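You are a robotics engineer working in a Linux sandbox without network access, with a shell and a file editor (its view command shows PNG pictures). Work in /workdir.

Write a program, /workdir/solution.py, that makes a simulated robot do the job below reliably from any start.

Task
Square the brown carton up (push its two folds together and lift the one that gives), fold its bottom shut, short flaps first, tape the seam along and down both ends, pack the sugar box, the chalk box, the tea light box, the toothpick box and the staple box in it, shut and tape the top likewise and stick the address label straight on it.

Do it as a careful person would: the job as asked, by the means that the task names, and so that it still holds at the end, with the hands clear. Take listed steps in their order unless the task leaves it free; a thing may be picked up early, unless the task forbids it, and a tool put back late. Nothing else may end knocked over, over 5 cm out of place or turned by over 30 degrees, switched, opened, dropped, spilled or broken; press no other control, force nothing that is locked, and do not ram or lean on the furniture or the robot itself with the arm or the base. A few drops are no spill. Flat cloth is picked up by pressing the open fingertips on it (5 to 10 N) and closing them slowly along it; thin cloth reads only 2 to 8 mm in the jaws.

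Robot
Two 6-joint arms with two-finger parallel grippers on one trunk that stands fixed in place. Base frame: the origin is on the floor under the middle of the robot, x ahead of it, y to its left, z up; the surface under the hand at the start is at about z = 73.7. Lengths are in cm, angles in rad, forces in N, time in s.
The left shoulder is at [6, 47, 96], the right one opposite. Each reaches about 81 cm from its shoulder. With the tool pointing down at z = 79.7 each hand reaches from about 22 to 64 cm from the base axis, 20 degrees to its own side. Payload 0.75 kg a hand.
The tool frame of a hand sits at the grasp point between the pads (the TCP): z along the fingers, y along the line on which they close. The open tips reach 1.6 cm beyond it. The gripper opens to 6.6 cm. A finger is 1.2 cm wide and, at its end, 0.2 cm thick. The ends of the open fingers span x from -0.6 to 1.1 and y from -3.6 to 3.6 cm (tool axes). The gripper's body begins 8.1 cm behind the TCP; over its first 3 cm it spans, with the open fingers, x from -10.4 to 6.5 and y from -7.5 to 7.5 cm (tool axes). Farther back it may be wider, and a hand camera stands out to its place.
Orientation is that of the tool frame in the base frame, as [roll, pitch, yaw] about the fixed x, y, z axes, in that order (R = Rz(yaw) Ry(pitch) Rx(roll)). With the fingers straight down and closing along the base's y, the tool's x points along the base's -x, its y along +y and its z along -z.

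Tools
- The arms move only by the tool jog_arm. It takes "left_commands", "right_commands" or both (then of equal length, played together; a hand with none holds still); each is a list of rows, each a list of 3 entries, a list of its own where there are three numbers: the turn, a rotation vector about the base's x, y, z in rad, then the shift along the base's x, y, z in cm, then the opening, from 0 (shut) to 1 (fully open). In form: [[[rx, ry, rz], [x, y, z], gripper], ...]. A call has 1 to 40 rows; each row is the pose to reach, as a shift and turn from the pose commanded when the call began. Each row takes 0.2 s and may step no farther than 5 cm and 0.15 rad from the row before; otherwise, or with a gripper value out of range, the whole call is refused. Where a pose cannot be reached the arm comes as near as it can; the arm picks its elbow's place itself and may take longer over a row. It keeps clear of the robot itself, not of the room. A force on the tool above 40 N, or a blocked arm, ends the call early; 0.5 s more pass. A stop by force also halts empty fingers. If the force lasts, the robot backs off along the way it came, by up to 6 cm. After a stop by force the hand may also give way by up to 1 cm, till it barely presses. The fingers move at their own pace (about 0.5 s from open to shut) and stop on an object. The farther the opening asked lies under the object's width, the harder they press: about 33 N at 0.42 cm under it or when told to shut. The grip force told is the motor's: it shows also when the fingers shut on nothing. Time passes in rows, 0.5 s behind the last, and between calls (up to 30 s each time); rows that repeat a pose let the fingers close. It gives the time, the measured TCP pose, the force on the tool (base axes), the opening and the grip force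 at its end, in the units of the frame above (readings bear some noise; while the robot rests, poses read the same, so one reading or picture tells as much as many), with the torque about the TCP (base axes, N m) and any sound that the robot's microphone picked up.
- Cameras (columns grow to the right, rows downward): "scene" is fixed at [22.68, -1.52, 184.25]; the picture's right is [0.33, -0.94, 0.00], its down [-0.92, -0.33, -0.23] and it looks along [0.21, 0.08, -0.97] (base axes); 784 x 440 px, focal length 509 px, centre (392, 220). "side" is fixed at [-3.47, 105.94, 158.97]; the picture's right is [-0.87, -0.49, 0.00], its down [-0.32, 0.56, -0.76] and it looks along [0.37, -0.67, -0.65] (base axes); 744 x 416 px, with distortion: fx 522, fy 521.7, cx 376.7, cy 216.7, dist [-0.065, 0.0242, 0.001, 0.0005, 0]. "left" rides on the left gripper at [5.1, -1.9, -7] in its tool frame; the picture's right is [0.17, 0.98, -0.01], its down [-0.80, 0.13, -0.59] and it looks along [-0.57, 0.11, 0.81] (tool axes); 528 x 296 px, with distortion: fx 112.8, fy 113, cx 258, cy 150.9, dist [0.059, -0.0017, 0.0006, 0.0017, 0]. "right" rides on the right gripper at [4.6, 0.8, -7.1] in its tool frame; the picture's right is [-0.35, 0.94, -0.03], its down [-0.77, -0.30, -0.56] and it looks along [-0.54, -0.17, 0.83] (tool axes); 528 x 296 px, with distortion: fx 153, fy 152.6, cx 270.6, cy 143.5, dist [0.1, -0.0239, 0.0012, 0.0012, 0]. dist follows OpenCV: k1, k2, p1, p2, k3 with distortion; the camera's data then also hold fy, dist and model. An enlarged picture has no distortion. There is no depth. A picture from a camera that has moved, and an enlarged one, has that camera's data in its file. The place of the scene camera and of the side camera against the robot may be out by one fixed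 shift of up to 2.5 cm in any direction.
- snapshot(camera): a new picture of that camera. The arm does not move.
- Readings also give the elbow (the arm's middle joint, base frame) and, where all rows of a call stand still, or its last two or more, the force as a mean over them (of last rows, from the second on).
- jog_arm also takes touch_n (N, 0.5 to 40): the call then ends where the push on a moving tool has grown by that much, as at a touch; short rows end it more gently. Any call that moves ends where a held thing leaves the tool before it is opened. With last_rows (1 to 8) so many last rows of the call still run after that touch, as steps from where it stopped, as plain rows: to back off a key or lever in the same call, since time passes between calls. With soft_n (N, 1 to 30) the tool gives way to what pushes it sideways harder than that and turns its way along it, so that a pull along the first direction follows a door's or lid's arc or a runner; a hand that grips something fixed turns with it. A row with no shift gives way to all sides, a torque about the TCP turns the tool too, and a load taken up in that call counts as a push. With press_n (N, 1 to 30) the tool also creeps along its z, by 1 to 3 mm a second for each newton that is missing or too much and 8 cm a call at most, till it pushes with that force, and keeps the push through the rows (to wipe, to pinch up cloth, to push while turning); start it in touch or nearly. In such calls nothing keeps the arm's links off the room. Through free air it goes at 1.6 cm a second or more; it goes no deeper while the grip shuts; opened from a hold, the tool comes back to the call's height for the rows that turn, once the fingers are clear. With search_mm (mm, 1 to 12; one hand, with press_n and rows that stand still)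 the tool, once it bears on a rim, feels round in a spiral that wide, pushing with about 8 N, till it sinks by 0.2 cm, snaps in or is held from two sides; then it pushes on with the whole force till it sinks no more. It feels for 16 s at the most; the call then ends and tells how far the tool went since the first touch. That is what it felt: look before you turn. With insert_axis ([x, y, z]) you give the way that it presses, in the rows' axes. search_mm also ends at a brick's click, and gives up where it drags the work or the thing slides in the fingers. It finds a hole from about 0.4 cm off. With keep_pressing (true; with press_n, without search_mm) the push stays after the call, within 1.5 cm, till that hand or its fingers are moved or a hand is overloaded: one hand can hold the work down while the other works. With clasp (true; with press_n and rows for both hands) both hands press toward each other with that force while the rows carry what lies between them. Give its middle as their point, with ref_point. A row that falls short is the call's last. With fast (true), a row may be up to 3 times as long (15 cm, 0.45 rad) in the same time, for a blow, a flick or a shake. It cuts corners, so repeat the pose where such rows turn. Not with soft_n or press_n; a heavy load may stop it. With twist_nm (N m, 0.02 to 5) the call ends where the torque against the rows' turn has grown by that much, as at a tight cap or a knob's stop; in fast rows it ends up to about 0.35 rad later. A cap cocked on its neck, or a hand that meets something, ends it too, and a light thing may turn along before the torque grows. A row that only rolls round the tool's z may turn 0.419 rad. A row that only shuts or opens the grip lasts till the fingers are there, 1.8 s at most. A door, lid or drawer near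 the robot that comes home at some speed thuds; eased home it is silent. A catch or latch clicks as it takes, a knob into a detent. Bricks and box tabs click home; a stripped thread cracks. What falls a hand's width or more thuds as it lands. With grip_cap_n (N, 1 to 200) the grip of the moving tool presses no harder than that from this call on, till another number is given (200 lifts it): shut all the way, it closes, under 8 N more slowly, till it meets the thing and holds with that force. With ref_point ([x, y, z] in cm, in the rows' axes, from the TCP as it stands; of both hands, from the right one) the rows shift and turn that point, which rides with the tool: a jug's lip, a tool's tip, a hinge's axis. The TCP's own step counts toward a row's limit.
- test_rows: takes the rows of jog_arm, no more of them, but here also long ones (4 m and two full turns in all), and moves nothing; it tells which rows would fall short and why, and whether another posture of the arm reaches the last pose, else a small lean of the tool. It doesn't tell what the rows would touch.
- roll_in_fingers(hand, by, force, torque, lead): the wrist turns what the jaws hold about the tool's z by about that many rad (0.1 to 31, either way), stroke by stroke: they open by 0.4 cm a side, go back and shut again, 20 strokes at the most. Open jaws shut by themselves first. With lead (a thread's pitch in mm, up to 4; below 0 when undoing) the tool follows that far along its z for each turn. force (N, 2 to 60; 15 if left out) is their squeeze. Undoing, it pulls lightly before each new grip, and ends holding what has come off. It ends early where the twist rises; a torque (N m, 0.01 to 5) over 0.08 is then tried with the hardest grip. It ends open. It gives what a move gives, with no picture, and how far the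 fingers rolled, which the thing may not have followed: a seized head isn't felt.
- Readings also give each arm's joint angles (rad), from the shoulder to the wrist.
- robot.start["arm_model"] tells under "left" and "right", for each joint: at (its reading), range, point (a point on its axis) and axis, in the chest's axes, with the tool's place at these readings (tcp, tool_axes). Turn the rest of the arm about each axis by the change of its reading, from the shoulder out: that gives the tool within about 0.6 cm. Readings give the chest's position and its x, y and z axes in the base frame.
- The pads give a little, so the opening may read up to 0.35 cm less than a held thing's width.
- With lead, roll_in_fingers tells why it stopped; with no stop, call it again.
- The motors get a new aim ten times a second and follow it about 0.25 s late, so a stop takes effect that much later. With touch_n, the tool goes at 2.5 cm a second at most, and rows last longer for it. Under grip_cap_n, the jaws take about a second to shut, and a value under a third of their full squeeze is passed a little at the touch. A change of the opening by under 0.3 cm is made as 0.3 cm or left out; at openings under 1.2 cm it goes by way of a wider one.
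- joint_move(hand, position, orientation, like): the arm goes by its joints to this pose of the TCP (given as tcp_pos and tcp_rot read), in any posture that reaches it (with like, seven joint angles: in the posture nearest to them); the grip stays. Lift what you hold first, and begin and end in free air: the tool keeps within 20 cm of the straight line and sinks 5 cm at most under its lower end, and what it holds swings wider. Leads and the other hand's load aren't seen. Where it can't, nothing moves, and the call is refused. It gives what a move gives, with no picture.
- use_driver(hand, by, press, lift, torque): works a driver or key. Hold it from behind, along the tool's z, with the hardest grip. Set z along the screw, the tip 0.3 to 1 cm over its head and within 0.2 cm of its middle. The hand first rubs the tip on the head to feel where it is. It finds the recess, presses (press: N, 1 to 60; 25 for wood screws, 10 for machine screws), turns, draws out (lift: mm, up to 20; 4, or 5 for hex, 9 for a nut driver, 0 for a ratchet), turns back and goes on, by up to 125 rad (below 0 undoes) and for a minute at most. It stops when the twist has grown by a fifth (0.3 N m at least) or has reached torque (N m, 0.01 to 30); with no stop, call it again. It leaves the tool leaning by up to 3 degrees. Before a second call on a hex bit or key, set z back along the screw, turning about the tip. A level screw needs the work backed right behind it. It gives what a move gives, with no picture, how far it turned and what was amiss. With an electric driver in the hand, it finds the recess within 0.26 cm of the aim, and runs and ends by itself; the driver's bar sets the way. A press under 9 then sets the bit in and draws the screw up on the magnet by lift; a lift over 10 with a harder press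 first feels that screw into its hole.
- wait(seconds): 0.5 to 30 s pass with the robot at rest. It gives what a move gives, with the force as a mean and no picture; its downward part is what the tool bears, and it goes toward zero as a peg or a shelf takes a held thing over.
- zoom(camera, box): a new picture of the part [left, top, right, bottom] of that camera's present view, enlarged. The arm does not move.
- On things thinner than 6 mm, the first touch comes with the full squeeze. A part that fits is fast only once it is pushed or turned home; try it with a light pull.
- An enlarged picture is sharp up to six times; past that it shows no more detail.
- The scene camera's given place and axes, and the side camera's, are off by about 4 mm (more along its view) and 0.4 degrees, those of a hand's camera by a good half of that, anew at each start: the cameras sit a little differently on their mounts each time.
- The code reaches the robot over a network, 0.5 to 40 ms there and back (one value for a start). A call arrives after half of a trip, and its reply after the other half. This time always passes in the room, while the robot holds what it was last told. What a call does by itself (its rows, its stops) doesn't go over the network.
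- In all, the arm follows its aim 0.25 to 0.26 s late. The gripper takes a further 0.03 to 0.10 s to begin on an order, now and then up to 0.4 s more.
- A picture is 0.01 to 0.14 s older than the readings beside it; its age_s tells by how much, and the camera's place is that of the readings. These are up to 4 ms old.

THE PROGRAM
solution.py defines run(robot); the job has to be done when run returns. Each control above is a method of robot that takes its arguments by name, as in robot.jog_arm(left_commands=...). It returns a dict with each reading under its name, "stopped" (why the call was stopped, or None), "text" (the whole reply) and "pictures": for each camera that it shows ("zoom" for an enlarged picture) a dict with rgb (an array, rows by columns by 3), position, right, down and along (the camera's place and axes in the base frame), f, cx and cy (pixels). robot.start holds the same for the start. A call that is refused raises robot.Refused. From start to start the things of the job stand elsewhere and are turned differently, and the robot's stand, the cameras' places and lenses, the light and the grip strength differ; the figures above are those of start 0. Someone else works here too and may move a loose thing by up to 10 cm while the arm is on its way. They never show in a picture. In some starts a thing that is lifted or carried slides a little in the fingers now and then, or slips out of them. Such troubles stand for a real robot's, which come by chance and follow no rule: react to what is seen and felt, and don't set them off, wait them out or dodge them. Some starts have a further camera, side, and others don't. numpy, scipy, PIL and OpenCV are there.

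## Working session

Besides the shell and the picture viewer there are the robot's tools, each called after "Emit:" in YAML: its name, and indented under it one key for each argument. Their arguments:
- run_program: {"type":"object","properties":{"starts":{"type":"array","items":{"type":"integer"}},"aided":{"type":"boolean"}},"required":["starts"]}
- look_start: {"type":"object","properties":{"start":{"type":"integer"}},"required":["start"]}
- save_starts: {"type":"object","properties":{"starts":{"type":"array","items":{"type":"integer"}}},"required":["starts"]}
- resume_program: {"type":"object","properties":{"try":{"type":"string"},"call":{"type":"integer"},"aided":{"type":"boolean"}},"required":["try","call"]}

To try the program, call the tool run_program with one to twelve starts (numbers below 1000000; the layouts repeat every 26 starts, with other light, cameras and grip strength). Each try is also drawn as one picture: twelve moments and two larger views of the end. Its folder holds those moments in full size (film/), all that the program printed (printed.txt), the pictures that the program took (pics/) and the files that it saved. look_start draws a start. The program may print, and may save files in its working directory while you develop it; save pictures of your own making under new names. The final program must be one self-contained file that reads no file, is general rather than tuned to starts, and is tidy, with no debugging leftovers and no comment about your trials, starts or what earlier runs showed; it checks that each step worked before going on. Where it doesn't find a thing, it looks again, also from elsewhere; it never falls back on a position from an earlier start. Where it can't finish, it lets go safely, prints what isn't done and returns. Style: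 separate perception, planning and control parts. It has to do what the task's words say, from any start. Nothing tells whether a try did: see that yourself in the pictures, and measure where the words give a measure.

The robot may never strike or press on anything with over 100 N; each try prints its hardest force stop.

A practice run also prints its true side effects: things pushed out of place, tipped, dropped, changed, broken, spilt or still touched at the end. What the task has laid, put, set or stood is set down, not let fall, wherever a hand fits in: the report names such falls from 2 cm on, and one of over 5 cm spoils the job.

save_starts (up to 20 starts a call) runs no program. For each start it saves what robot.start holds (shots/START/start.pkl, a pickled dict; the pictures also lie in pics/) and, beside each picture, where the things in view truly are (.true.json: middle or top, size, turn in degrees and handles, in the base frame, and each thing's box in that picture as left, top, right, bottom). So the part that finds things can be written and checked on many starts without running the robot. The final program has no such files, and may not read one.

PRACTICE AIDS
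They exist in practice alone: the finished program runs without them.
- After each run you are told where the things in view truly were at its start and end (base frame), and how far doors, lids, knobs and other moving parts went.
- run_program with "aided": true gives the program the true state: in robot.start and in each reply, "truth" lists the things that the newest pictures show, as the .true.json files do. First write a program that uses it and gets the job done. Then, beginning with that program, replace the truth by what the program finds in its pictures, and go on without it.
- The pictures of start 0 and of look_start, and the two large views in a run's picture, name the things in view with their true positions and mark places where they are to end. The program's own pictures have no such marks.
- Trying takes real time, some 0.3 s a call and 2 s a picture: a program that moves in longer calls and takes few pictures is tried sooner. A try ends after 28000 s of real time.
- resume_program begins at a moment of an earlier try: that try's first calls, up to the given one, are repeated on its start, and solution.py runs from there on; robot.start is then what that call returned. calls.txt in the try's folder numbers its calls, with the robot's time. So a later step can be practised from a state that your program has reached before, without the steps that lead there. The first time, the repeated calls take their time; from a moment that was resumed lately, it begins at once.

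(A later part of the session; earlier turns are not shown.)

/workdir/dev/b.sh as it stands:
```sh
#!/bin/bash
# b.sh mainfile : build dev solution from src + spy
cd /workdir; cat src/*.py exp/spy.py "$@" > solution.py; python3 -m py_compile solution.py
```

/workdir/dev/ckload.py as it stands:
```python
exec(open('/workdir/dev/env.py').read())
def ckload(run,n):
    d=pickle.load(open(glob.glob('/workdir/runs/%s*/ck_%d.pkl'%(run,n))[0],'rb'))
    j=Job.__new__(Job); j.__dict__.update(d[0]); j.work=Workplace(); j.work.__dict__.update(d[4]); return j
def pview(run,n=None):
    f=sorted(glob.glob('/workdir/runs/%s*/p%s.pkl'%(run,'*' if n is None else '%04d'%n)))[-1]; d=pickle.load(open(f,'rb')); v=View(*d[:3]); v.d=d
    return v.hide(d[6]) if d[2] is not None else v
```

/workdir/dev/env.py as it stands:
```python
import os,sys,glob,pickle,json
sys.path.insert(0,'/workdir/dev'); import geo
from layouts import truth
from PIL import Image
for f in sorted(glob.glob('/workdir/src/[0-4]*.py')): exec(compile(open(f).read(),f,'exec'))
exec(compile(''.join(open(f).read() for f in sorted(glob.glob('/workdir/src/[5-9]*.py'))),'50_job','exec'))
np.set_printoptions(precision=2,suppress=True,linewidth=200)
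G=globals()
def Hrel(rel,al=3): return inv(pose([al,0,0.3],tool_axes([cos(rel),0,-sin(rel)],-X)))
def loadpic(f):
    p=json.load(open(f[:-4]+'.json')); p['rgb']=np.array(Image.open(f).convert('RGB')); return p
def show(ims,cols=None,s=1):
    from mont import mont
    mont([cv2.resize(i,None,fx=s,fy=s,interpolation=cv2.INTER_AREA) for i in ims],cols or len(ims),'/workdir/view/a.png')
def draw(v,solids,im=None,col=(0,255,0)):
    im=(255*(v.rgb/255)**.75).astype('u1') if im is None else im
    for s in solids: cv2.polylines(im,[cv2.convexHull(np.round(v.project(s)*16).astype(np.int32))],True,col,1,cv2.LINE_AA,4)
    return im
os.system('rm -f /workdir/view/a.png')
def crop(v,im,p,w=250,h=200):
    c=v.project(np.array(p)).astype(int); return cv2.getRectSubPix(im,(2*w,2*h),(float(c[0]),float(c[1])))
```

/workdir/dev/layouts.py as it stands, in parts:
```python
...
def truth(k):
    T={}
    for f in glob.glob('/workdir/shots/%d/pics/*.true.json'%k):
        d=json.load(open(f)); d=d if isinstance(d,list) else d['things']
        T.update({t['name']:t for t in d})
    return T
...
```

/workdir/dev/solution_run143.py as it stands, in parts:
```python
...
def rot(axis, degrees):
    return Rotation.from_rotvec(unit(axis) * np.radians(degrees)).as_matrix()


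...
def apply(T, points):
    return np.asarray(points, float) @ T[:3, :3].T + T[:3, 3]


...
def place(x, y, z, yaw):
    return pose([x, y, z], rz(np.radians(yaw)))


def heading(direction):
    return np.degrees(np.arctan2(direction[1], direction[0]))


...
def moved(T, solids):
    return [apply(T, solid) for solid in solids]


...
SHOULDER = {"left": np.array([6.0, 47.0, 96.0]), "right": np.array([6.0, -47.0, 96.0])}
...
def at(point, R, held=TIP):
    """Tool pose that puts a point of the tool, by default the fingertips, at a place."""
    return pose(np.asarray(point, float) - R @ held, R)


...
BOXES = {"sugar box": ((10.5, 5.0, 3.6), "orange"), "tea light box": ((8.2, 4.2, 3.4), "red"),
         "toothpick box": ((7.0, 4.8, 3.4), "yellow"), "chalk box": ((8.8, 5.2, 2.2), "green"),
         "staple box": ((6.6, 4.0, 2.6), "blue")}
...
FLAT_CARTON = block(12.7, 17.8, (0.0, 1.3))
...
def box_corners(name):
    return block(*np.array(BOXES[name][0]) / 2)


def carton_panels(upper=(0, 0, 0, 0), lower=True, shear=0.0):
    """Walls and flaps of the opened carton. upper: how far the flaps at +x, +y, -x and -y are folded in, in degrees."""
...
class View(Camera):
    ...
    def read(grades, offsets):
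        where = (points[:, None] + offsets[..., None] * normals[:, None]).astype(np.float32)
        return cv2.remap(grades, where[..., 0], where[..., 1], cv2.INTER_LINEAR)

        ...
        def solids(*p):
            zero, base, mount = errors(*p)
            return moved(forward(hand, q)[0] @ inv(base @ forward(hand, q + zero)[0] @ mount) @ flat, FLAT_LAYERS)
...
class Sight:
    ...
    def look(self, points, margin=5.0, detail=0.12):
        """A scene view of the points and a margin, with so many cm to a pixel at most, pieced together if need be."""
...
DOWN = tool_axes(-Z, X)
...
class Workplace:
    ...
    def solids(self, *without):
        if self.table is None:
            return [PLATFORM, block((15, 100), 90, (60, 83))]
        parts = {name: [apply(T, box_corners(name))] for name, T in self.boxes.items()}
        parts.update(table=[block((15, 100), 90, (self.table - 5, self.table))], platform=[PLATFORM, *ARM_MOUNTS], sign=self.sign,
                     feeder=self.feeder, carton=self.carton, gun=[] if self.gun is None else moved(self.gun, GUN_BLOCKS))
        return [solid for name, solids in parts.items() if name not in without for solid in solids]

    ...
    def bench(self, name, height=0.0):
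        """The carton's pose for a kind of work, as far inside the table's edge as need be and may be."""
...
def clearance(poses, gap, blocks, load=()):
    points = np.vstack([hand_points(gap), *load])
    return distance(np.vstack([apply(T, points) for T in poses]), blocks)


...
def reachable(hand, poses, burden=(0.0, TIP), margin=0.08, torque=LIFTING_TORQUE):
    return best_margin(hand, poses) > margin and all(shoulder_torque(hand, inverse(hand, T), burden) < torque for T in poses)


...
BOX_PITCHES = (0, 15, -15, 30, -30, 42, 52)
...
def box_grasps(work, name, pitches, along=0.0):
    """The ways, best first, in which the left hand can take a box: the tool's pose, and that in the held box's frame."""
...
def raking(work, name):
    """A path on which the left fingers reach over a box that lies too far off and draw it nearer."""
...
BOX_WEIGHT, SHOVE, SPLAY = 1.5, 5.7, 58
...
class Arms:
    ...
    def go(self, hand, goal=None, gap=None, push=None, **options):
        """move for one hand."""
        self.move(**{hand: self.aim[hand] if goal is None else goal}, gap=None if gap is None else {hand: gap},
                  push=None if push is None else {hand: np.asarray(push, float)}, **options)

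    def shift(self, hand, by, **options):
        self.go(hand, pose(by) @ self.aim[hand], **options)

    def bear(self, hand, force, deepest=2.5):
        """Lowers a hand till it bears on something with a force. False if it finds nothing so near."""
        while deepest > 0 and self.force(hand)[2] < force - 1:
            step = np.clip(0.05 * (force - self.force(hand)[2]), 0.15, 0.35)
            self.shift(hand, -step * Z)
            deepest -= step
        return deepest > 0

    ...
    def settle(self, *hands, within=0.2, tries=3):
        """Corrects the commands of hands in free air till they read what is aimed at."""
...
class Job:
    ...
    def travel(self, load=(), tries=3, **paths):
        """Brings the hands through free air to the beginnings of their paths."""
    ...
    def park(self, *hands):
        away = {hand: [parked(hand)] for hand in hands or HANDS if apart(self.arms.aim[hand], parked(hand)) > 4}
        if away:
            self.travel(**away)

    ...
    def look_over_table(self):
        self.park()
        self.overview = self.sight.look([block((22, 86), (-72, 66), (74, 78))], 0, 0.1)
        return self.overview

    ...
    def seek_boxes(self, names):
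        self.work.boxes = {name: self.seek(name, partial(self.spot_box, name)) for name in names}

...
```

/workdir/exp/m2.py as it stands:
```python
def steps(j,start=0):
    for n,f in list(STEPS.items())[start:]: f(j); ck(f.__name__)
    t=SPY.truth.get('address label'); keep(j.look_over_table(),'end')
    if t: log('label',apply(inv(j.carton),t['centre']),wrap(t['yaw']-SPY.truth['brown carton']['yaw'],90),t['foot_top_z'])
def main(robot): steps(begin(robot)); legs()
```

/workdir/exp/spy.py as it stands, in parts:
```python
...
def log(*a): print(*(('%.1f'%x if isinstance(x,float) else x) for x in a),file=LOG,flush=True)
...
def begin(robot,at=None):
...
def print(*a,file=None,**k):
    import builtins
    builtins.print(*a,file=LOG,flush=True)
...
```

```bash
cd /workdir && sed -n 200,262p src/30_plan.py; python3 - <<'E'
from PIL import Image
a=[Image.open('/workdir/runs/143_start1022/film/'+n).convert('RGB') for n in ('10_883s.png','11_999s.png')]
print(a[0].size)
w,h=a[0].size; s=700/w
im=Image.new('RGB',(1400,int(h*s)))
for i,x in enumerate(a): im.paste(x.resize((700,int(h*s))),(700*i,0))
im.save('/workdir/view/a.png')
E
```

```text
    finger_room = [apply(T, block(2.5, 5.2, 2)) for other, T in work.boxes.items() if other != name]
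    spots = sorted(product(range(27, 70, 2), range(21, 70, 2)), key=lambda spot: np.linalg.norm(spot - box[:2, 3]))
    points, bench = lattice([corners]), work.bench("packing")
    for (reach, spacing), (x, y), turn in product(((52, 3), (52, 1.2), (60, 1.2), (66, 1.2)), spots,
                                                  (0, 30, -30, 60, -60, 90, -90)):
        outward = np.array([x, y]) - SHOULDER["left"][:2]
        spot = place(x, y, box[2, 3], heading(outward) + turn)
        if np.linalg.norm(outward) < reach and apart(spot, bench) > 24 \
                and all(distance(apply(spot, points), solids) > gap
                        for solids, gap in ((room, 1), (others, spacing), (finger_room, 0))) \
                and work.bears([apply(spot, corners + 1.5 * np.sign(corners))]) \
                and reachable("left", [spot @ hold, backed(spot @ hold, 6)]) \
                and clearance([spot @ hold], FULL_OPENING, others) > 1:
            return spot
    return None


def hooking(pitch):
    """A slanting hand with its fingertips just behind and below an edge."""
    return at([0.9 * np.tan(np.radians(pitch + 16)) + 0.3, 0, -0.9], rot(Y, -pitch) @ DOWN, [1.1, 0, 1.6])


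def raking(work, name):
    """A path on which the left fingers reach over a box that lies too far off and draw it nearer."""
    box, (length, width, height) = work.boxes[name], BOXES[name][0]
    outward = heading(box[:3, 3] - SHOULDER["left"])
    sides = sorted(range(0, 360, 90), key=lambda side: abs(wrap(heading(box[:3, 0]) + side - outward)))[:2]
    for margin, side, pitch in product((0.03, 0.0, -0.06), sides, range(20, 60, 5)):
        edge = box @ place(0, 0, height / 2, side) @ pose((width if side % 180 else length) / 2 * X)
        nearer = -unit(edge[:3, 0] + 0.5 * rot(Z, outward) @ X)
        path = [pose(far * nearer + up * Z) @ edge @ hooking(pitch - 1.3 * far)
                for far, up in ((0, 4), (0, 0), (3, 0), (6, 0), (9, 0), (8, 6))]
        if reachable("left", path, margin=margin, torque=SINKING_TORQUE) \
                and clearance(path[:2], 3.0, work.solids(name, "table")) > 0.3:
            return path
    raise Halt(f"the {name} is out of reach")


def dragging(work, name):
    """A path on which the shut left fingers press on a box that lies too near the platform and drag it away."""
    box, others = work.boxes[name], work.solids(name, "table")
    top, points = box[:3, 3] + [-0.6, 0, BOXES[name][0][2] / 2], lattice([apply(box, box_corners(name))])
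    ways = [rot(Z, bearing) @ X for bearing in sorted(range(-60, 61, 15), key=abs)]
    way = max(ways, key=lambda way: min(1.5, *(distance(points + far * way, others) for far in (3, 6))))
    paths = ([at(top + far * way + up * Z, rot(Y, lean) @ DOWN) for far, up in ((0, 4), (0, 0.3), (6, 0.3), (6, 6))]
             for lean in (10, 20, 30))
    return first((path for path in paths if reachable("left", path) and clearance(path, 0.0, others) > 1.3),
                 f"the {name} is out of reach")


FOLD_FINGER = {"left": TIP, "right": TIP - 3.3 * Y}
FOLD_GAP = {"left": 0.0, "right": FULL_OPENING}


def fold_arc(flat, angle):
    """How far the upper wall has come when the carton is open by an angle."""
    return 2 * HALF_WIDTH * ((1 - cos(angle)) * flat[:3, 1] + sin(angle) * Z)


def centring(flat):
    """The shift that brings the opened carton between the arms."""
    return -np.clip(flat[1, 3] + 7, 0, 12) * flat[:3, 1]

(640, 400)
```

View /workdir/view/a.png

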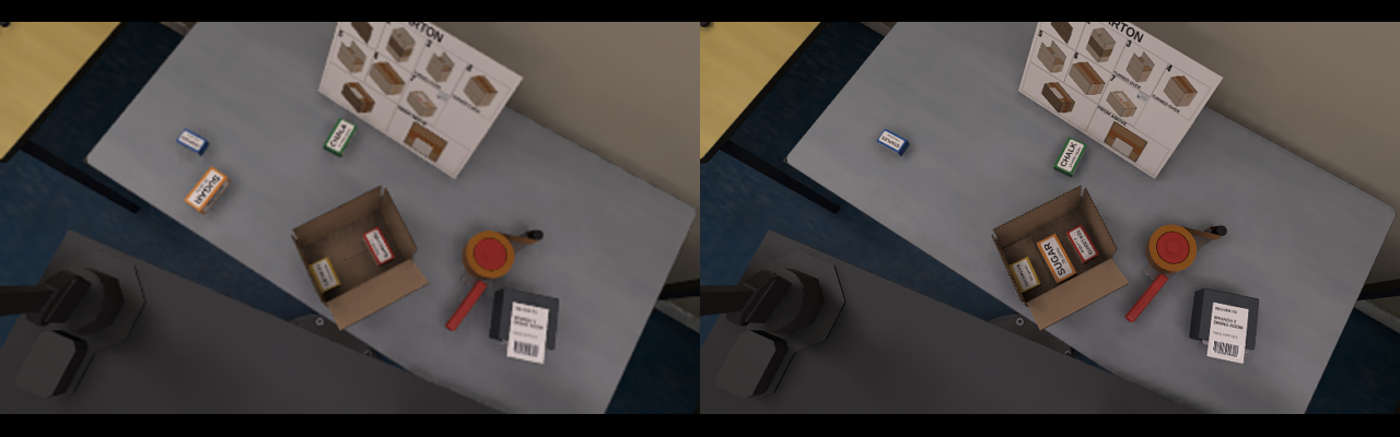

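```bash
cd /workdir && cat > dev/reachmap.py <<'E'
exec(open('/workdir/dev/ckload.py').read())
j=ckload('141_start1012',477); w=j.work; w.sign=[]
name='chalk box'; h=BOXES[name][0][2]
up=moved(w.bench('packing',j.foot),carton_panels((0,0,-SPLAY,0),False))
w.carton=up if sys.argv[1]=='up' else [apply(place(42,5,w.table,0),FLAT_CARTON)]
ys=range(24,-9,-4)
print(sys.argv[1],'  '.join('%3d'%y for y in ys))
for x in range(76,47,-4):
    row=[]
    for y in ys:
        s=''
        for yaw in (0,45,90,135):
            w.boxes={name:place(x,y,w.table+h/2,yaw)}
            if next(box_grasps(w,name,BOX_PITCHES),None) is not None: s+='g'
            else:
                try: raking(w,name); s+='r'
                except Halt: s+='.'
        row.append(s)
    print(x,' '.join(row),flush=True)
E
(OMP_NUM_THREADS=1 python3 dev/reachmap.py up > /tmp/m0.txt 2>&1 & OMP_NUM_THREADS=1 python3 dev/reachmap.py fl > /tmp/m1.txt 2>&1; wait); cat /tmp/m0.txt /tmp/m1.txt; grep -h -o "MOVED#[0-9]* [a-z ]*\[[^]]*\] \[[^]]*\]" runs/1[234]*/log.txt | sort -u | head -40; cat src/51_job_carton.py
```

```text
up  24   20   16   12    8    4    0   -4   -8
76 .... .... .... .... .... .... .... .... ....
72 g..g g..g .... .... .... .... .... .... ....
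68 grrg grrg gr.g g..g .... .... .... .... ....
64 gggg grgg grrg grrg g..g ...g .... .... ....
60 gggg gggg gggg grgg grrg .r.g .... .... ....
56 gggg gggg gggg gggg grgg ..gg .... .... ....
52 gggg gggg gggg gggg gggg ..g. .... .... ....
48 gggg gggg gggg gggg .gg. .... .... .... ....
fl  24   20   16   12    8    4    0   -4   -8
76 .... .... .... .... .... .... .... .... ....
72 g..g g..g .... .... .... .... .... .... ....
68 grrg grrg gr.g g..g .... .... .... .... ....
64 gggg grgg grrg grrg g..g ...g .... .... ....
60 gggg gggg gggg grgg grrg gr.g ...g .... ....
56 gggr grrr grrr grrr grrr grrr .r.. .... ....
52 rrgr rrrr rrrr rrrr r.rr r.rr ..rr .... ....
48 .rgr .r.. .... .... .... .... .... .... ....
MOVED#108 brown carton [45.7  2.5 75.1] [46.8 -2.  75.1]
MOVED#135 brown carton [51.2 -0.8 74.8] [31.3 -4.7 87.2]
MOVED#136 brown carton [47.1 -1.1 74.5] [27.6 -0.3 86.9]
MOVED#137 brown carton [52.4 -2.7 74.8] [31.  -4.8 87.2]
MOVED#139 brown carton [47.2 -1.  73.8] [27.2 -0.2 86.3]
MOVED#148 brown carton [32.4 -5.4 87.1] [34.  -5.7 87.1]
MOVED#149 brown carton [46.4  0.5 73.5] [31.3 -4.2 85.9]
MOVED#153 brown carton [31.5 -4.9 86.6] [33.  -5.  86.6]
MOVED#154 brown carton [27.3 -0.2 86.9] [24.9 -0.6 84.7]
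MOVED#156 brown carton [24.8  0.1 84.8] [28.5 -6.7 86.7]
MOVED#159 brown carton [27.9 -7.  85.3] [24.8 -9.  82.1]
MOVED#160 brown carton [44.  11.3 74.3] [31.6 -4.4 86.8]
MOVED#168 brown carton [30.9 -4.  87.4] [32.9 -4.5 87.5]
MOVED#168 brown carton [31.2 -3.8 87.5] [32.7 -4.  87.5]
MOVED#172 brown carton [30.6 -4.  86. ] [32.1 -4.2 86. ]
MOVED#175 brown carton [31.2 -4.2 86.9] [32.7 -4.4 86.9]
MOVED#177 brown carton [30.8 -3.6 86.3] [32.5 -3.7 86.3]
MOVED#183 brown carton [ 37.9 -11.4  87.5] [ 39.4 -11.7  87.5]
MOVED#184 brown carton [31.1 -4.6 85.9] [32.6 -4.8 85.9]
MOVED#186 brown carton [ 37.6 -10.7  87.5] [ 39.1 -11.1  87.5]
MOVED#195 brown carton [32.3 -5.4 86.3] [33.9 -5.4 86.3]
MOVED#201 brown carton [32.1 -6.6 87.1] [29.  -3.  87.1]
MOVED#202 brown carton [32.1 -5.1 87.4] [33.6 -5.2 87.4]
MOVED#206 brown carton [29.2 -2.8 87.1] [30.5 -1.8 87.1]
MOVED#211 brown carton [30.5 -1.8 87.1] [28.3 -1.  87.1]
MOVED#264 brown carton [32.6 -5.7 86.3] [34.3 -5.7 86.3]
MOVED#286 brown carton [ 32.8 -21.   86.5] [ 44.1 -14.8  87. ]
MOVED#300 toothpick box [57.4 28.6 76.5] [61.7 37.1 76.5]
MOVED#307 toothpick box [54.6 28.4 75.6] [55.  30.8 75.6]
MOVED#309 toothpick box [55.  30.8 75.6] [55.7 34.8 75.6]
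MOVED#314 toothpick box [67.6 36.5 76.3] [62.9 34.8 76.3]
MOVED#315 toothpick box [62.9 34.8 76.3] [59.8 33.7 76.3]
MOVED#315 toothpick box [67.4 27.3 76. ] [59.4 28.9 76. ]
MOVED#317 toothpick box [73.2 31.4 76.7] [65.7 32.9 76.7]
MOVED#330 tea light box [54.4 24.1 76. ] [49.3 23.1 76. ]
MOVED#331 tea light box [49.3 23.1 76. ] [44.8 22.2 76. ]
MOVED#345 tea light box [41.2 34.6 74.8] [39.  30.  74.8]
MOVED#346 tea light box [41.1 29.9 74.8] [47.3 25.4 74.8]
MOVED#367 sugar box [35.1 38.6 76.4] [37.7 42.1 76.4]
MOVED#369 sugar box [37.7 42.1 76.4] [39.2 44.1 76.4]

    # Squaring the carton up

    def set_gun_aside(self):
        """Slides the tape gun away from the carton's fold and the bench or, where its way isn't free, lays it elsewhere."""
        work, room = self.work, [apply(self.flat, block(1.5, (-24, -17), (0, 10)))]
        if not self.slide_gun(spot for spot in gun_spots(work, work.gun, room)
                              if not crowds_bench(work, spot, 0.8) and fold_starts(self.flat, spot, 1.3)):
            self.move_gun(room + bench_room(work))

    def make_room(self):
        """Moves boxes and tape gun out of the way of the hands that will open the carton."""
        work = self.work
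        for _ in range(14):
            room = needed_room(self.flat)
            crowding = [name for name, T in work.boxes.items() if distance(lattice([apply(T, box_corners(name))]), room) < 0]
            if crowding:
                self.set_box_aside(min(crowding, key=lambda name: np.linalg.norm(work.boxes[name][:3, 3] - SHOULDER["left"])),
                                   room)
                continue
            if fold_starts(self.flat, work.gun) and not crowds_bench(work, work.gun):
                return
            self.set_gun_aside()
            self.survey()
        raise Halt("the things round the carton could not be moved aside")

    def fold_tip(self, hand):
        return apply(self.arms.pose(hand), FOLD_FINGER[hand])

    def touch_folds(self, heights):
        """Sets a fingertip of each hand against its fold, at a height over the table. Returns the hands' poses."""
        arms = self.arms
        for _ in range(3):
            self.persist(self.make_room, self.survey, 5)
            starts = fold_starts(self.flat, self.work.gun)
            beside = both(lambda hand: off_fold(hand, self.flat, starts[hand]))
            arms.gap.update(FOLD_GAP)
            self.travel(**both(lambda hand: [raised(beside[hand], 7), starts[hand], on_fold(hand, self.flat, starts[hand], 90)]))
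            if self.flat_unmoved():
                break
        arms.move(**both(lambda hand: raised(beside[hand], 0.6)), speed=8, hold=1)
        table = {}
        for _ in range(8):
            if len(table) < 2:
                arms.move(**{hand: raised(arms.aim[hand], -0.35) for hand in HANDS if hand not in table})
                table = {hand: self.fold_tip(hand)[2] for hand in HANDS if arms.force(hand)[2] > 7} | table
        check(len(table) == 2, "the fingertips did not find the table")
        for _ in range(18):
            low = both(lambda hand: table[hand] + heights[hand] - self.fold_tip(hand)[2])
            steps = {hand: np.sign(by) * np.clip(abs(by), 0.12, 0.3) for hand, by in low.items() if not -0.14 < by < 0.1}
            if steps:
                arms.move(**{hand: raised(arms.aim[hand], step) for hand, step in steps.items()}, speed=2)
        arms.drag = both(lambda _: np.zeros(6))
        arms.move(**both(lambda hand: starts[hand] @ inv(beside[hand]) @ arms.aim[hand]), speed=2)
        return both(lambda hand: at(self.fold_tip(hand), starts[hand][:3, :3], FOLD_FINGER[hand]))

    def push_folds(self, starts, steps):
        """Pushes the folds together; each step is an angle of the carton and a force. Returns how far apart they are."""
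        left, right = (apply(starts[hand], FOLD_FINGER[hand]) * [1, 1, 0] for hand in HANDS)
        along, across, strongest = self.flat[:3, 0], unit(left - right), strongest_push(left, right)
        for angle, force in steps:
            self.arms.move(**both(lambda hand: on_fold(hand, self.flat, starts[hand], angle)), speed=3.5,
                           push=both(lambda hand: -SIDE[hand] * min(force, strongest) * rot(along, -0.41 * angle) @ across))
        return np.linalg.norm(self.fold_tip("left") - self.fold_tip("right"))

    def open_carton(self, heights):
        """Pushes the folds together, touched at these heights over the table, and lifts the right one till the walls stand square."""
        starts = self.touch_folds(dict(zip(HANDS, heights)))
        width = self.push_folds(starts, [(2, 5)])
        check(width > 35.3, "a fingertip went over its fold")
        narrower = width - self.push_folds(starts, [(5, 20), (12, 18), (22, 14), (30, 6)])
        if not 0.5 < narrower < 2.4:
            self.push_folds(starts, [(5, 4)])
            raise Halt("the fold did not give")
        self.push_folds(starts, [(40, 5), (55, 4), (72, 4), (90, 3)])
        self.flat = pose(centring(self.flat)) @ self.flat

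    def overbend(self):
        """Leans the opened carton over so far that it springs back square."""
        arms, flat, across = self.arms, self.flat, self.flat[:3, 1]
        arms.go("right", push=3 * across - 8 * Z)
        arms.bear("right", 10)
        top = on_upper_wall(flat)
        arms.go("left", [backed(arms.aim["left"], 6), pose(14 * across + 2.5 * Z) @ top, raised(top, 2.5), raised(top, 0.3)],
                push=0 * Z)
        check(arms.bear("left", 11), "the carton did not open")
        arms.move(right=backed(arms.aim["right"], 6), push={"right": 0 * Z, "left": 2 * across - 4 * Z}, speed=6)
        leaning = [pose(fold_arc(flat, angle) - fold_arc(flat, 90)) @ arms.aim["left"] for angle in range(89, 135, 9)]
        arms.go("left", leaning, push=-4 * Z, speed=5)
        arms.call("wait", seconds=8)
        arms.go("left", leaning[::-1] + [raised(leaning[0], 3)], push=0 * Z, speed=6)
        self.see_tube(flat @ pose(8.5 * Y))

    # Turning and moving the carton

    def grip_flaps(self, paths):
        """Goes along the paths, shuts the fingers and checks that each hand has a flap."""
        self.arms.move(**paths, speed=7)
        self.arms.move(gap=dict.fromkeys(paths, 0), hold=4, grip_cap_n=200)
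        check(all(0.08 < self.arms.opening(hand) < 0.9 for hand in paths), "a flap was missed")

    def upend(self):
        """Takes the lying carton by the two short flaps that face the robot and stands it up."""
        arms, middle, approach, turning = self.arms, self.work.bench("upending"), {}, {}
        for hand in HANDS:
            approach[hand], turning[hand] = upending(hand, self.tube, middle, self.foot)
        arms.gap.update(both(lambda _: 6.0))
        self.travel(**both(lambda hand: approach[hand] + turning[hand]))
        self.grip_flaps(approach)
        arms.move(**turning, speed=7)
        self.expect_carton(lying(middle, self.foot, 90), OPEN)

    def turn_to_bench(self):
        """Lifts the upright carton by its short flaps and turns it to where both hands can work on it."""
        arms, upright, bench = self.arms, raised(self.carton, 0.5), self.bench
        holds = both(lambda hand: flap_grip(hand, -15, 5, 1))
        if apart(arms.aim["left"], upright) > 25:
            arms.gap.update(both(lambda _: 6.0))
            self.travel(**both(lambda hand: [raised(upright @ holds[hand], 6), bench @ holds[hand]]))
        for hand in HANDS:  # one at a time, since the carton may stand out over the table's edge
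            arms.go(hand, gap=max(3.5, arms.gap[hand]), hold=3)
            self.grip_flaps({hand: upright @ holds[hand]})
        arms.move(**both(lambda hand: [raised(blend(upright, raised(bench, 0.5), share), up) @ holds[hand]
                                       for share, up in ((0, 1.5), (0.33, 1.5), (0.66, 1.5), (1, 1.5), (1, 0.2))]), speed=8)
        arms.move(gap=both(lambda _: 3), hold=3)
        arms.move(**both(lambda hand: raised(bench @ holds[hand], 4.5)), speed=6)
        self.expect_carton(bench, OPEN)
        self.park()
        self.see_carton(OPEN)

    def stand_up(self, purpose):
        self.bench = self.work.bench(purpose, self.foot)
        self.persist(self.upend, lambda: self.see_tube(self.tube, self.foot > LID + 1))
        self.persist(self.turn_to_bench, lambda: self.see_carton(OPEN))

    def lay_down(self):
        """Lifts the carton between the fingertips, off its middle, so that it swings over, and lays it on a long wall."""
        arms, ground, goal = self.arms, raised(self.carton, -self.foot), pose([42, 0, self.work.table])

        def pivots(*steps):
            return both(lambda hand: [pivoting(hand, blend(ground, goal, share), x, z, out, pitch[hand])
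                                      for share, x, z, out in steps])

        def clasp(share):
            return both(lambda hand: -3.5 * SIDE[hand] * blend(ground, goal, share)[:3, 1])

        pitch = both(lambda hand: pivoting_pitch(hand, ground))
        arms.gap.update(both(lambda _: 0.0))
        self.travel(**pivots((0, -5, 22, 3), (0, -5, 11, 0), (1, 0, 13, 0)))
        self.see_carton(SHUT)
        ground = raised(self.carton, -self.foot)
        arms.move(**pivots((0, -5, 22, 3), (0, -5, 11, 2.5)))
        arms.settle(*HANDS)
        arms.move(**pivots((0, -5, 11, -0.4)), push=clasp(0), speed=3, hold=1)
        arms.move(**pivots((0, -4, 14, -0.4), (0, -2, 17, -0.4), (0, -2, 19, -0.4)), speed=4, hold=3)
        for share in (0.5, 1):
            arms.move(**pivots(*((s, 2 * s - 2, 19, -0.4) for s in (share - 0.25, share))), push=clasp(share), speed=6)
        arms.move(**pivots((1, 0, 12.9, -0.4)), speed=4, hold=1)
        arms.move(**pivots((1, 0, 12.9, 3)), push=both(lambda _: 0 * Z), speed=4)
        arms.move(**pivots((1, 0, 22, 4)))
        self.see_tube(goal @ pose(1.65 * X), False)
        self.foot = LID + BOARD / 2

    def slide_carton(self, goal, flaps):
        """Takes the carton between the fingertips and slides it to a place."""
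        arms = self.arms
        paths = both(lambda hand: sliding(self.work, hand, self.carton, goal))
        arms.gap.update(both(lambda _: 0.0))
        self.travel(**paths)
        arms.move(**both(lambda hand: paths[hand][1]))
        for steps in ((2,), (3, 4, 5, 6), (7, 8, 9, 10)):
            along = blend(self.carton, goal, (np.mean(steps) - 2) / 8)[:3, 1]
            arms.move(**both(lambda hand: [paths[hand][step] for step in steps]),
                      push=both(lambda hand: -4.5 * SIDE[hand] * along), speed=4)
        arms.move(**both(lambda hand: paths[hand][-2]), push=both(lambda _: 0 * Z), speed=4)
        arms.move(**both(lambda hand: paths[hand][-1]))
        self.expect_carton(goal, flaps)
        self.park()
        self.see_carton(flaps)

    def centre_carton(self, flaps):
        """Slides the carton back to the bench if it has strayed. Returns its pose."""
        if travel_time(self.carton, self.bench, 1.8, 4.5) > 1:
            self.slide_carton(self.bench, flaps)
        return self.carton

    def push_carton(self, goal):
        """Pushes the carton by its end wall, with the gun going along over it."""
        arms, shift = self.arms, goal @ inv(self.carton)
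        arms.gap["left"] = FULL_OPENING
        self.travel(left=[self.carton @ wall_push(3, 12), self.carton @ wall_push(0), goal @ wall_push(0), lid_hold(goal, 0)])
        arms.go("left", [self.carton @ wall_push(1.5), self.carton @ wall_push(0)], speed=8)
        arms.move(**both(lambda hand: shift @ arms.aim[hand]), push={"left": -2 * goal[:3, 1]}, speed=4)
        arms.go("left", goal @ wall_push(1.5), push=0 * Z)
        arms.go("left", goal @ wall_push(3, 12), gap=0)
        self.carton = goal
        self.see_carton(SHUT)

    # Folding the flaps

    def fold_short_flap(self, hand, other):
        """Folds a hand's short flap well past shut, so that it stays mostly down, while the other hand backs the far end wall."""
        arms, carton = self.arms, self.carton
        backing, inward = sliding(self.work, other, carton, carton, (3.2, 2))[:3], -SIDE[hand] * carton[:3, 1]

        def pushing(*angles, up=0.0):
            return [raised(carton @ short_flap_push(hand, angle), up) for angle in angles]

        self.travel(**{hand: pushing(-20, 135, up=4.5), other: backing})
        arms.move(**{hand: pushing(-20, -20), other: backing[1:]}, speed=8)
        for angles, force in (((-5, 10), 5), ((25, 40), 5), ((60, 80, 100), 1)):
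            arms.move(**{hand: pushing(*angles)}, push={hand: force * inward - 3 * sin(angles[-1]) * Z, other: -force * inward},
                      speed=8)
        arms.move(**{hand: pushing(120, 135)}, push={hand: -1.5 * inward - 3 * Z, other: 0 * Z}, speed=8)
        check(arms.overshoot(hand)[2] < 1.2, "a short flap did not go down")
        arms.call("wait", seconds=12)
        arms.go(hand, pushing(120, 90, 60), push=0 * Z, speed=8)
        arms.move(**{hand: pushing(40, up=2) + pushing(20, up=5), other: backing[1::-1]}, speed=8)

    def fold_short_flaps(self, splay):
        self.centre_carton((0, -8, -splay, -8))
        self.arms.gap.update(both(lambda _: 0.0))
        for hand, other, flaps in (("right", "left", (0, -8, -splay, 70)), ("left", "right", (0, 70, -splay, 70))):
            self.fold_short_flap(hand, other)
            self.park()
            check(self.see_carton(flaps)[2 - SIDE[hand]] > 35, "a short flap did not stay down")

    def fold_far_flap(self, far, span):
        """Takes the far long flap and folds it nearly shut. Till it covers the short flaps, the right hand holds them down."""
        arms, rest = self.arms, self.far_flap
        arms.gap.update(left=5.0, right=FULL_OPENING)
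        self.travel(left=[far(rest, 8, 4), far(rest), far(45), far(80)])
        arms.go("left", far(rest, 4.5, 2.5 * cos(2 * rest)))
        self.grip_flaps({"left": far(rest)})
        if not rest:
            self.travel(right=[span(12), span(0)])
            arms.go("right", [span(8), span(0)], speed=6)
            arms.go("left", [far(15), far(30), far(45)], speed=5)
            self.far_flap = 36
            arms.move([far(45), far(68)], [span(4), span(10)], speed=6)
        arms.go("left", [far(68), far(80)], speed=6)

    def fold_long_flaps(self, splay):
        """Folds the far long flap over the short ones, then the near one over all three."""
        arms, carton = self.arms, self.centre_carton((self.far_flap, 80, -splay, 80))

        def far(*how):
            return carton @ far_flap_grip(12 if splay else 0, *how)

        def near(angle, up=0.0):
            return raised(carton @ near_flap_push(angle), up)

        self.fold_far_flap(far, lambda up: carton @ spanning(-3.8 if splay else -0.8, up))
        self.expect_carton(carton, (80, 90, -splay, 90))
        self.travel(right=[near(-18 - splay, 5), near(0), near(90)])
        arms.go("right", near(-18 - splay))
        for angles in ((-splay, -splay / 2), (0, 20), (40, 55), (68, 80)):
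            level = 6 * cos(angles[-1]) * carton[:3, 0]
            arms.move(right=[near(angle) for angle in angles], push={"right": level - 6 * sin(angles[-1]) * Z, "left": -level},
                      speed=5)
        arms.move(gap={"left": 1.5}, push={"right": -9 * Z, "left": 0 * Z}, hold=2)
        arms.go("left", far(78, 4.5), speed=5)
        arms.go("right", [near(85), near(90, -0.4)], speed=3, push=-18 * Z)
        arms.go("left", pose(8 * Z + 4 * carton[:3, 0]) @ far(40, 10))
        arms.call("wait", seconds=12)
        arms.go("right", [near(90, 3), near(90, 9)], speed=5, push=0 * Z)
        self.expect_carton(carton, FOLDED)
        self.park()
        check(min(self.see_carton(FOLDED)[::2]) > 25, "a long flap did not stay down")

    def fold_flaps(self, splay):
        self.far_flap = 0
        self.persist(lambda: self.fold_short_flaps(splay), lambda: self.see_carton((0, 40, -splay, 40)))
        self.persist(lambda: self.fold_long_flaps(splay), lambda: self.see_carton((self.far_flap, 80, -splay / 2, 80)))

    def splay_near_flap(self):
        """Bends the near long flap outward, so that the left hand's camera bracket finds room over it."""
        arms, carton, lean = self.arms, self.carton, splaying_lean(self.carton)

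        def on_flap(*how):
            return carton @ splaying(lean, *how)

        arms.gap.update(left=5.0, right=0.0)
        self.travel(left=[carton @ steadying(6), carton @ steadying()])
        self.grip_flaps({"left": carton @ steadying()})
        self.travel(right=[on_flap(32, 7), on_flap(-95)])
        arms.go("right", on_flap(32), speed=8)
        for angles in ((0, -20, -40), (-60, -80, -98)):
            outward = -5 * cos(angles[-1]) * carton[:3, 0]
            arms.move(right=[on_flap(angle) for angle in angles], speed=5,
                      push={"right": outward + 5 * sin(angles[-1]) * Z, "left": -outward / 2 - 6 * Z})
        arms.call("wait", seconds=12)
        arms.go("right", [on_flap(-70), on_flap(-40), on_flap(-40, 8)], push=0 * Z, speed=6)
        arms.go("left", gap=4, push=0 * Z, hold=2)
        arms.go("left", carton @ steadying(6), speed=8)
        self.park()
        check(self.see_carton((0, 0, -SPLAY, 0))[2] < -40, "the near flap did not stay open")
```

```bash
cd /workdir && cat src/05_arm.py | sed -n 1,140p; sed -n 1,30p src/15_things.py
```

```text
TIP = np.array([0.25, 0.0, 1.6])
FULL_OPENING = 6.6
JOINT_STIFFNESS = np.array([72.0, 360.0, 400.0, 100.0, 150.0, 60.0])  # N m / rad
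JOINT_SAG = np.array([0.0, 2.75, 1.9, 10.0, 2.5, 15.0]) * 1e-3  # rad / N m of the arm's own weight
JOINT_DRAG = np.array([2.5, 1.5, 2.0, 2.5, 3.0, 2.0]) * 1e-3  # rad
JOINT_DRAG_UNDER_LOAD = np.array([0.0, 1.6, 1.6, 0.0, 0.0, 0.0]) * 1e-3  # rad / N m


def at(point, R, held=TIP):
    """Tool pose that puts a point of the tool, by default the fingertips, at a place."""
    return pose(np.asarray(point, float) - R @ held, R)


def joint_torques(hand, q, push=0 * Z, contact=TIP, burden=(0.0, TIP)):
    """The torques with which the joints bear the arm itself, and a burden and a push."""
    T, elbow, wrist = forward(hand, q)
    shoulder, forearm = SHOULDER[hand], rz(q[0]) @ ry(q[1] + q[2] - np.pi / 2)
    axes = np.array([Z, forearm[:, 1], forearm[:, 1], forearm[:, 0], (forearm @ rx(q[3]))[:, 1], T[:3, 2]])
    pivots = np.array([shoulder, shoulder, elbow, wrist, wrist, wrist])

    def torques(point, force, last=5):
        return np.sum(np.cross(point - pivots, force) * axes, axis=1) / 100 * (np.arange(6) <= last)

    own = (torques((shoulder + elbow) / 2, 7.8 * Z, 1) + torques((elbow + wrist) / 2, 6.9 * Z, 2)
           + torques(apply(T, [-1, 0, -12]), 9.8 * Z))
    return own, torques(apply(T, contact), push) + torques(apply(T, burden[1]), burden[0] * Z)


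def shoulder_torque(hand, q, burden):
    return abs(sum(joint_torques(hand, q, burden=burden))[1])


# ====================================================================================================
# The things of the job
# ====================================================================================================

# Boxes have their frame in their middle, x along their length.
BOXES = {"sugar box": ((10.5, 5.0, 3.6), "orange"), "tea light box": ((8.2, 4.2, 3.4), "red"),
         "toothpick box": ((7.0, 4.8, 3.4), "yellow"), "chalk box": ((8.8, 5.2, 2.2), "green"),
         "staple box": ((6.6, 4.0, 2.6), "blue")}

# The tape gun has its frame in the handle's middle, x toward the roller and z away from the side plate.
GUN_HEIGHT, GUN_MIDDLE, ROLLER, ROLLER_RADIUS = 2.9, pose([9.35, 1.75, 0]), np.array([23.55, -3.35, 0.0]), 1.15
GUN_BOSS = np.array([13.0, 2.5, 2.4])
GUN_HANDLE, GUN_ROLL = block((-6, 6.9), 1.05, 1.6), drum(GUN_BOSS, 5.5, (-2.4, 2.4))
GUN_HUB, GUN_ROLLER = drum(GUN_BOSS, 3.75, (2.4,)), drum(ROLLER, ROLLER_RADIUS, (-2.6, 2.6))
GUN_PLATE = np.array([[x, y, -2.75] for x, y in ((6, -1.2), (6, 1.2), (13, 5.5), (24, -2.3), (24, -4.4))])
GUN_BLOCKS = [block((-6, 6), 1.1, 1.6), block((6, 8), 1.3, 2.9), block((18, 24.7), (-4.5, 1), 2.9),
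              *(apply(place(*GUN_BOSS[:2], 0, yaw), block(5.4, 2.2, 2.9)) for yaw in range(0, 180, 45))]

# The label's frame is in its middle, x from its free end into the feeder.
LABEL, LABEL_HEIGHT, FEEDER = block(5.7, 3.8, 0.0), 7.55, block((-2.6, 7.7), 6.3, (-7.5, -0.1))
LABEL_END = block((-5.7, -2.6), 3.8, (-0.4, 0.1))

# The carton's frame is in its middle, y along the seam and z toward the flaps that are being worked on.
HALF_WIDTH, HALF_LENGTH, LONG_HINGE, SHORT_HINGE, FLAP, BOARD = 7.5, 10.5, 5.05, 4.65, 7.6, 0.4
LID = LONG_HINGE + BOARD / 2
OPEN, FOLDED, SHUT = (0, -8, 0, -8), (50, 85, 50, 85), (90, 90, 90, 90)  # angles of the four flaps
FLAT_CARTON = block(12.7, 17.8, (0.0, 1.3))
FLAT_LAYERS = [block(12.7, (-3, 17.8), (0, 0.4)), block(12.3, (-17.8, -3), (0.25, 0.65)),
```

```bash
cd /workdir && grep -l "draw_box\|dragging" exp/* dev/*.py runs/*/solution.py 2>/dev/null | head; ls runs | awk -F_ '{print $1}' | sort -u | tail -30 | tr '\n' ' '; grep -n "def hand_solids" -A14 src/00_head.py; grep -n "HAND_LENGTH =\|HAND_LENGTH,\|^SHOULDER\|^PLATFORM" src/00_head.py; grep -n "def best_margin" -B14 -A6 src/00_head.py
```

```text
dev/solution_run143.py
runs/127_start17/solution.py
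runs/128_start10/solution.py
runs/128_start14/solution.py
runs/128_start17/solution.py
runs/128_start19/solution.py
runs/128_start20/solution.py
runs/128_start25/solution.py
runs/129_start19/solution.py
runs/130_start26/solution.py
122:SHOULDER = {"left": np.array([6.0, 47.0, 96.0]), "right": np.array([6.0, -47.0, 96.0])}
124:UPPER_ARM, FOREARM, HAND_LENGTH = np.array([5.955, 0.0, 30.0]), 30.0, 19.97
148:    return pose(wrist + R[:, 0] * HAND_LENGTH, R @ FLANGE), elbow, wrist
177-        if not options:
178-            return -np.full(6, np.inf)
179-        q = q + (options[int(q[4] < 0)] - q + np.pi) % (2 * np.pi) - np.pi
180-        bends = [np.inf, np.inf, q[2] - 0.35, np.inf, min(abs(q[4]) - 0.1, 3 * abs(q[4]) - 0.45), np.inf]
181-        least = np.min([least, q - JOINT_LOW, JOINT_HIGH - q, bends], axis=0)
182-    return least
183-
184-
185-def postures(hand, T):
186-    """The joint angles that give a tool pose, with the wrist bent either way."""
187-    q = inverse(hand, T)
188-    return [] if q is None else [q, (q * [1, 1, 1, 1, -1, 1] + [0, 0, 0, np.pi, 0, np.pi] + np.pi) % (2 * np.pi) - np.pi]
189-
190-
191:def best_margin(hand, poses):
192-    return max((joint_margins(hand, poses, q).min() for q in postures(hand, poses[0])), default=-np.inf)
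```

```bash
cd /workdir && grep -n "def hand_solids" -A12 src/*.py | cut -d- -f3-; cat > exp/m3.py <<'E'
def main(robot):
    j=begin(robot,('141_start1012',65)); arms,work=j.arms,j.work
    def st(n):
        j.sight.look([apply(work.boxes[n],box_corners(n))],8); t=SPY.truth.get(n); return t and (t['centre'],t['yaw'],t['tilt'])
    for n,pitch,gap,roll,off,sg in (('staple box',-10,0,0,0,-1),('sugar box',0,0,0,0,1),('chalk box',40,0,0,2.8,1),('toothpick box',45,2,0,2,1),('toothpick box',45,0,0,0,1)):
        j.look_over_table(); j.seek_boxes(BOXES); a=st(n)
        box=work.boxes[n]; out=heading(box[:3,3]-SHOULDER['left']); way=-sg*rot(Z,out)@X
        top=min((apply(box,[s*off,0,BOXES[n][0][2]/2]) for s in (1,-1)),key=lambda p:np.linalg.norm(p-SHOULDER['left']))
        path=[at(top+far*way+up*Z,rot(Z,out)@rot(Y,-pitch)@DOWN@rot(Z,roll)) for far,up in ((0,4),(0,0.6),(6,0.6),(6,6))]
        log('TRY',n,reachable('left',path),clearance(path,gap,work.solids(n)))
        arms.gap['left']=gap; j.travel(left=path); arms.settle('left'); arms.go('left',path[1],speed=5); arms.go('left',push=-6*Z)
        log('bear',arms.bear('left',7,1.2))
        for k in range(2): arms.shift('left',3*way,speed=3)
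        arms.go('left',path[3],push=0*Z,speed=6); j.park(); log('RES',n,a,st(n))
E
dev/b.sh exp/m2.py exp/m3.py
```

```text
src/15_things.py:40:def hand_solids(gap):
    finger = block(1, (0, 1), (-7.6, 1.6)) * np.tile([[3.3, 3.0, 1], [0.85, 0.25, 1]], (4, 1)) + [0.25, gap / 2, 0]
    return [finger, finger * [1, -1, 1], *HAND_BODY]


def arm_solids(hand, q, gap):
    T, elbow, wrist = forward(hand, q)
    links = [apply(pose(elbow, tool_axes(end - elbow, rz(q[0]) @ Y)), block(3.5, 3, (-3, 32))) for end in (SHOULDER[hand], wrist)]
    return moved(T, hand_solids(gap)) + links


def box_corners(name):
    return block(*np.array(BOXES[name][0]) / 2)
```

Emit:
resume_program:
  try: "141_start1012"
  call: 65
  aided: true

```text
start 1012: the program ran to its end; ended at 208 s after 61 calls; force stops 0; side effects: toothpicks is still touched; picture: runs/144_start1012/film.png
truly, at the start (base frame, cm): brown carton middle [43.5, 6.8, 74.2], turned -85.0 degrees; sugar box middle [49.6, 48.1, 75.9], turned 167.0 degrees; brown carton inside top [39.1, 6.4, 81.9], turned -85.0 degrees; chalk box middle [64.7, 32.5, 75.2], turned -83.0 degrees; tea light box middle [49.2, 26.4, 75.8], turned -92.0 degrees; toothpick box middle [61.9, 15.2, 75.8], turned -70.0 degrees; staple box middle [39.0, 33.7, 75.4], turned -55.0 degrees; address label middle [41.2, -45.7, 81.6], turned -127.0 degrees; brown carton back bottom flap middle [36.0, -8.9, 75.2], turned to 0.0 degrees (shut 90.0, open 0.0); brown carton back wall middle [44.8, -8.2, 75.2], turned to 178.0 degrees (shut 90.0, open 0.0); brown carton front bottom flap middle [34.7, 6.0, 74.2], turned to 0.0 degrees (shut 90.0, open 0.0); brown carton left bottom flap middle [34.8, 9.0, 74.9], turned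 to 0.0 degrees (shut 90.0, open 0.0); brown carton back top flap middle [53.7, -7.4, 75.2], turned to 0.0 degrees (shut 90.0, open 0.0); brown carton left wall middle [43.3, 9.8, 74.9], turned to 2.0 degrees (shut 90.0, open 0.0); red tape gun middle [48.2, -27.3, 77.0], turned -26.0 degrees; brown carton front top flap middle [52.4, 7.5, 74.2], turned to 0.0 degrees (shut 90.0, open 0.0)
truly, at the end (base frame, cm): brown carton middle [43.5, 6.8, 74.2], turned -85.0 degrees; sugar box middle [44.1, 47.9, 75.9], turned 167.0 degrees; brown carton inside top [39.1, 6.4, 81.9], turned -85.0 degrees; chalk box middle [58.8, 34.5, 75.2], turned -82.0 degrees; tea light box middle [49.6, 26.3, 75.8], turned -97.0 degrees; toothpick box middle [60.2, 16.5, 75.8], turned -69.0 degrees; staple box middle [44.4, 31.4, 75.4], turned -54.0 degrees; address label middle [41.2, -45.7, 81.6], turned -127.0 degrees; brown carton left top flap middle [51.7, 10.5, 74.9], turned to 0.0 degrees (shut 90.0, open 0.0); brown carton front top flap middle [52.4, 7.5, 74.2], turned to 0.0 degrees (shut 90.0, open 0.0); brown carton left wall middle [43.3, 9.8, 74.9], turned to 2.0 degrees (shut 90.0, open 0.0); brown carton left bottom flap middle [34.8, 9.0, 74.9], turned to 0.0 degrees (shut 90.0, open 0.0); brown carton back top flap middle [53.7, -7.4, 75.2], turned to 0.0 degrees (shut 90.0, open 0.0); brown carton front bottom flap middle [34.7, 6.0, 74.2], turned to 0.0 degrees (shut 90.0, open 0.0); leaflet middle [80.4, 0.2, 87.3], turned -107.0 degrees; brown carton back wall middle [44.8, -8.2, 75.2], turned to 178.0 degrees (shut 90.0, open 0.0)
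truly, parts that move: brown carton back bottom flap turns from 90 (shut) to 0 (open) degrees: 0 at the start, 0 to 0 on the way, 0 at the end; brown carton back wall turns from 90 (shut) to 0 (open) degrees: 178 at the start, 178 to 178 on the way, 178 at the end; brown carton front bottom flap turns from 90 (shut) to 0 (open) degrees: 0 at the start, 0 to 0 on the way, 0 at the end; brown carton left bottom flap turns from 90 (shut) to 0 (open) degrees: 0 at the start, 0 to 0 on the way, 0 at the end; brown carton back top flap turns from 90 (shut) to 0 (open) degrees: 0 at the start, 0 to 0 on the way, 0 at the end; brown carton left wall turns from 90 (shut) to 0 (open) degrees: 2 at the start, 2 to 2 on the way, 2 at the end; brown carton front top flap turns from 90 (shut) to 0 (open) degrees: 0 at the start, 0 to 0 on the way, 0 at the end; brown carton left top flap turns from 90 (shut) to 0 (open) degrees: 0 at the start, 0 to 0 on the way, 0 at the end
```

```bash
cd /workdir && grep -v "^#" runs/144_start1012/log.txt | cut -c1-200; grep -A3 "^bear" runs/144_start1012/log.txt | grep "^#" | cut -d'|' -f1
```

```text
TRY staple box True 1.8
bear True
RES staple box ([39.0, 33.7, 75.4], -55.0, 0) ([44.4, 31.4, 75.4], -54.0, 0)
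TRY sugar box True 4.2
bear True
RES sugar box ([49.6, 48.1, 75.9], 167.0, 0) ([44.1, 47.9, 75.9], 167.0, 0)
TRY chalk box False 2.3
bear True
MOVED#108 chalk box [64.7 32.5 75.2] [62.  33.5 75.2]
MOVED#109 chalk box [62.  33.5 75.2] [59.1 34.3 75.2]
RES chalk box ([64.7, 32.5, 75.2], -83.0, 0) ([58.8, 34.5, 75.2], -82.0, 0)
TRY toothpick box False 1.8
bear True
MOVED#123 toothpick box [62.  15.2 75.8] [60.7 16.1 75.8]
  !123  left hand out of reach, approached as far as the arm can: row 4 (row 4: the arm can't take that pose from this posture; short by 0.4 cm and 0.0 rad) [-0.46, 0.74, 1.6, -0.56, 0.02, 0.53] [-1.4
  !125  left hand out of reach, approached as far as the arm can: row 1 (row 1: the arm can't take that pose from this posture; short by 0.8 cm and 0.0 rad) [-0.46, 0.72, 1.63, -0.61, 0.01, 0.58] [-1.
FAIL [('shift', 1571), ('go', 1567), ('move', 1540), ('play', 1559), ('rows_played', 1449)] <run_path>.FellShort: an arm fell short of its pose
#76 l [42.5 32.6 76.8] e [-0.3 -0.  -0.1] F [-7  2  6] o 0.0 
#77 l [45.3 31.4 76.9] e [-0.2 -0.1 -0.1] F [-7  2  7] o 0.0 
#78 l [45.5 31.4 82.4] e [-0.  -0.1 -0.2] F [ 0  0 -3] o 0.0 
#93 l [47.2 48.  77.8] e [-0.5  0.  -0.2] F [6 0 3] o 0.0 
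#94 l [44.2 47.9 77.8] e [-0.5 -0.  -0.3] F [5 0 3] o 0.0 
#95 l [44.  48.  83.1] e [-0.7  0.1 -0.5] F [ 0  0 -4] o 0.0 
#108 l [62.8 36.2 76.8] e [0.3 0.5 0.2] F [ 5 -1  0] o 0.0 
#123 l [60.7 17.8 78.1] e [ 1.2 -0.5  0.2] F [ 6 -2  1] o 2.0 
```

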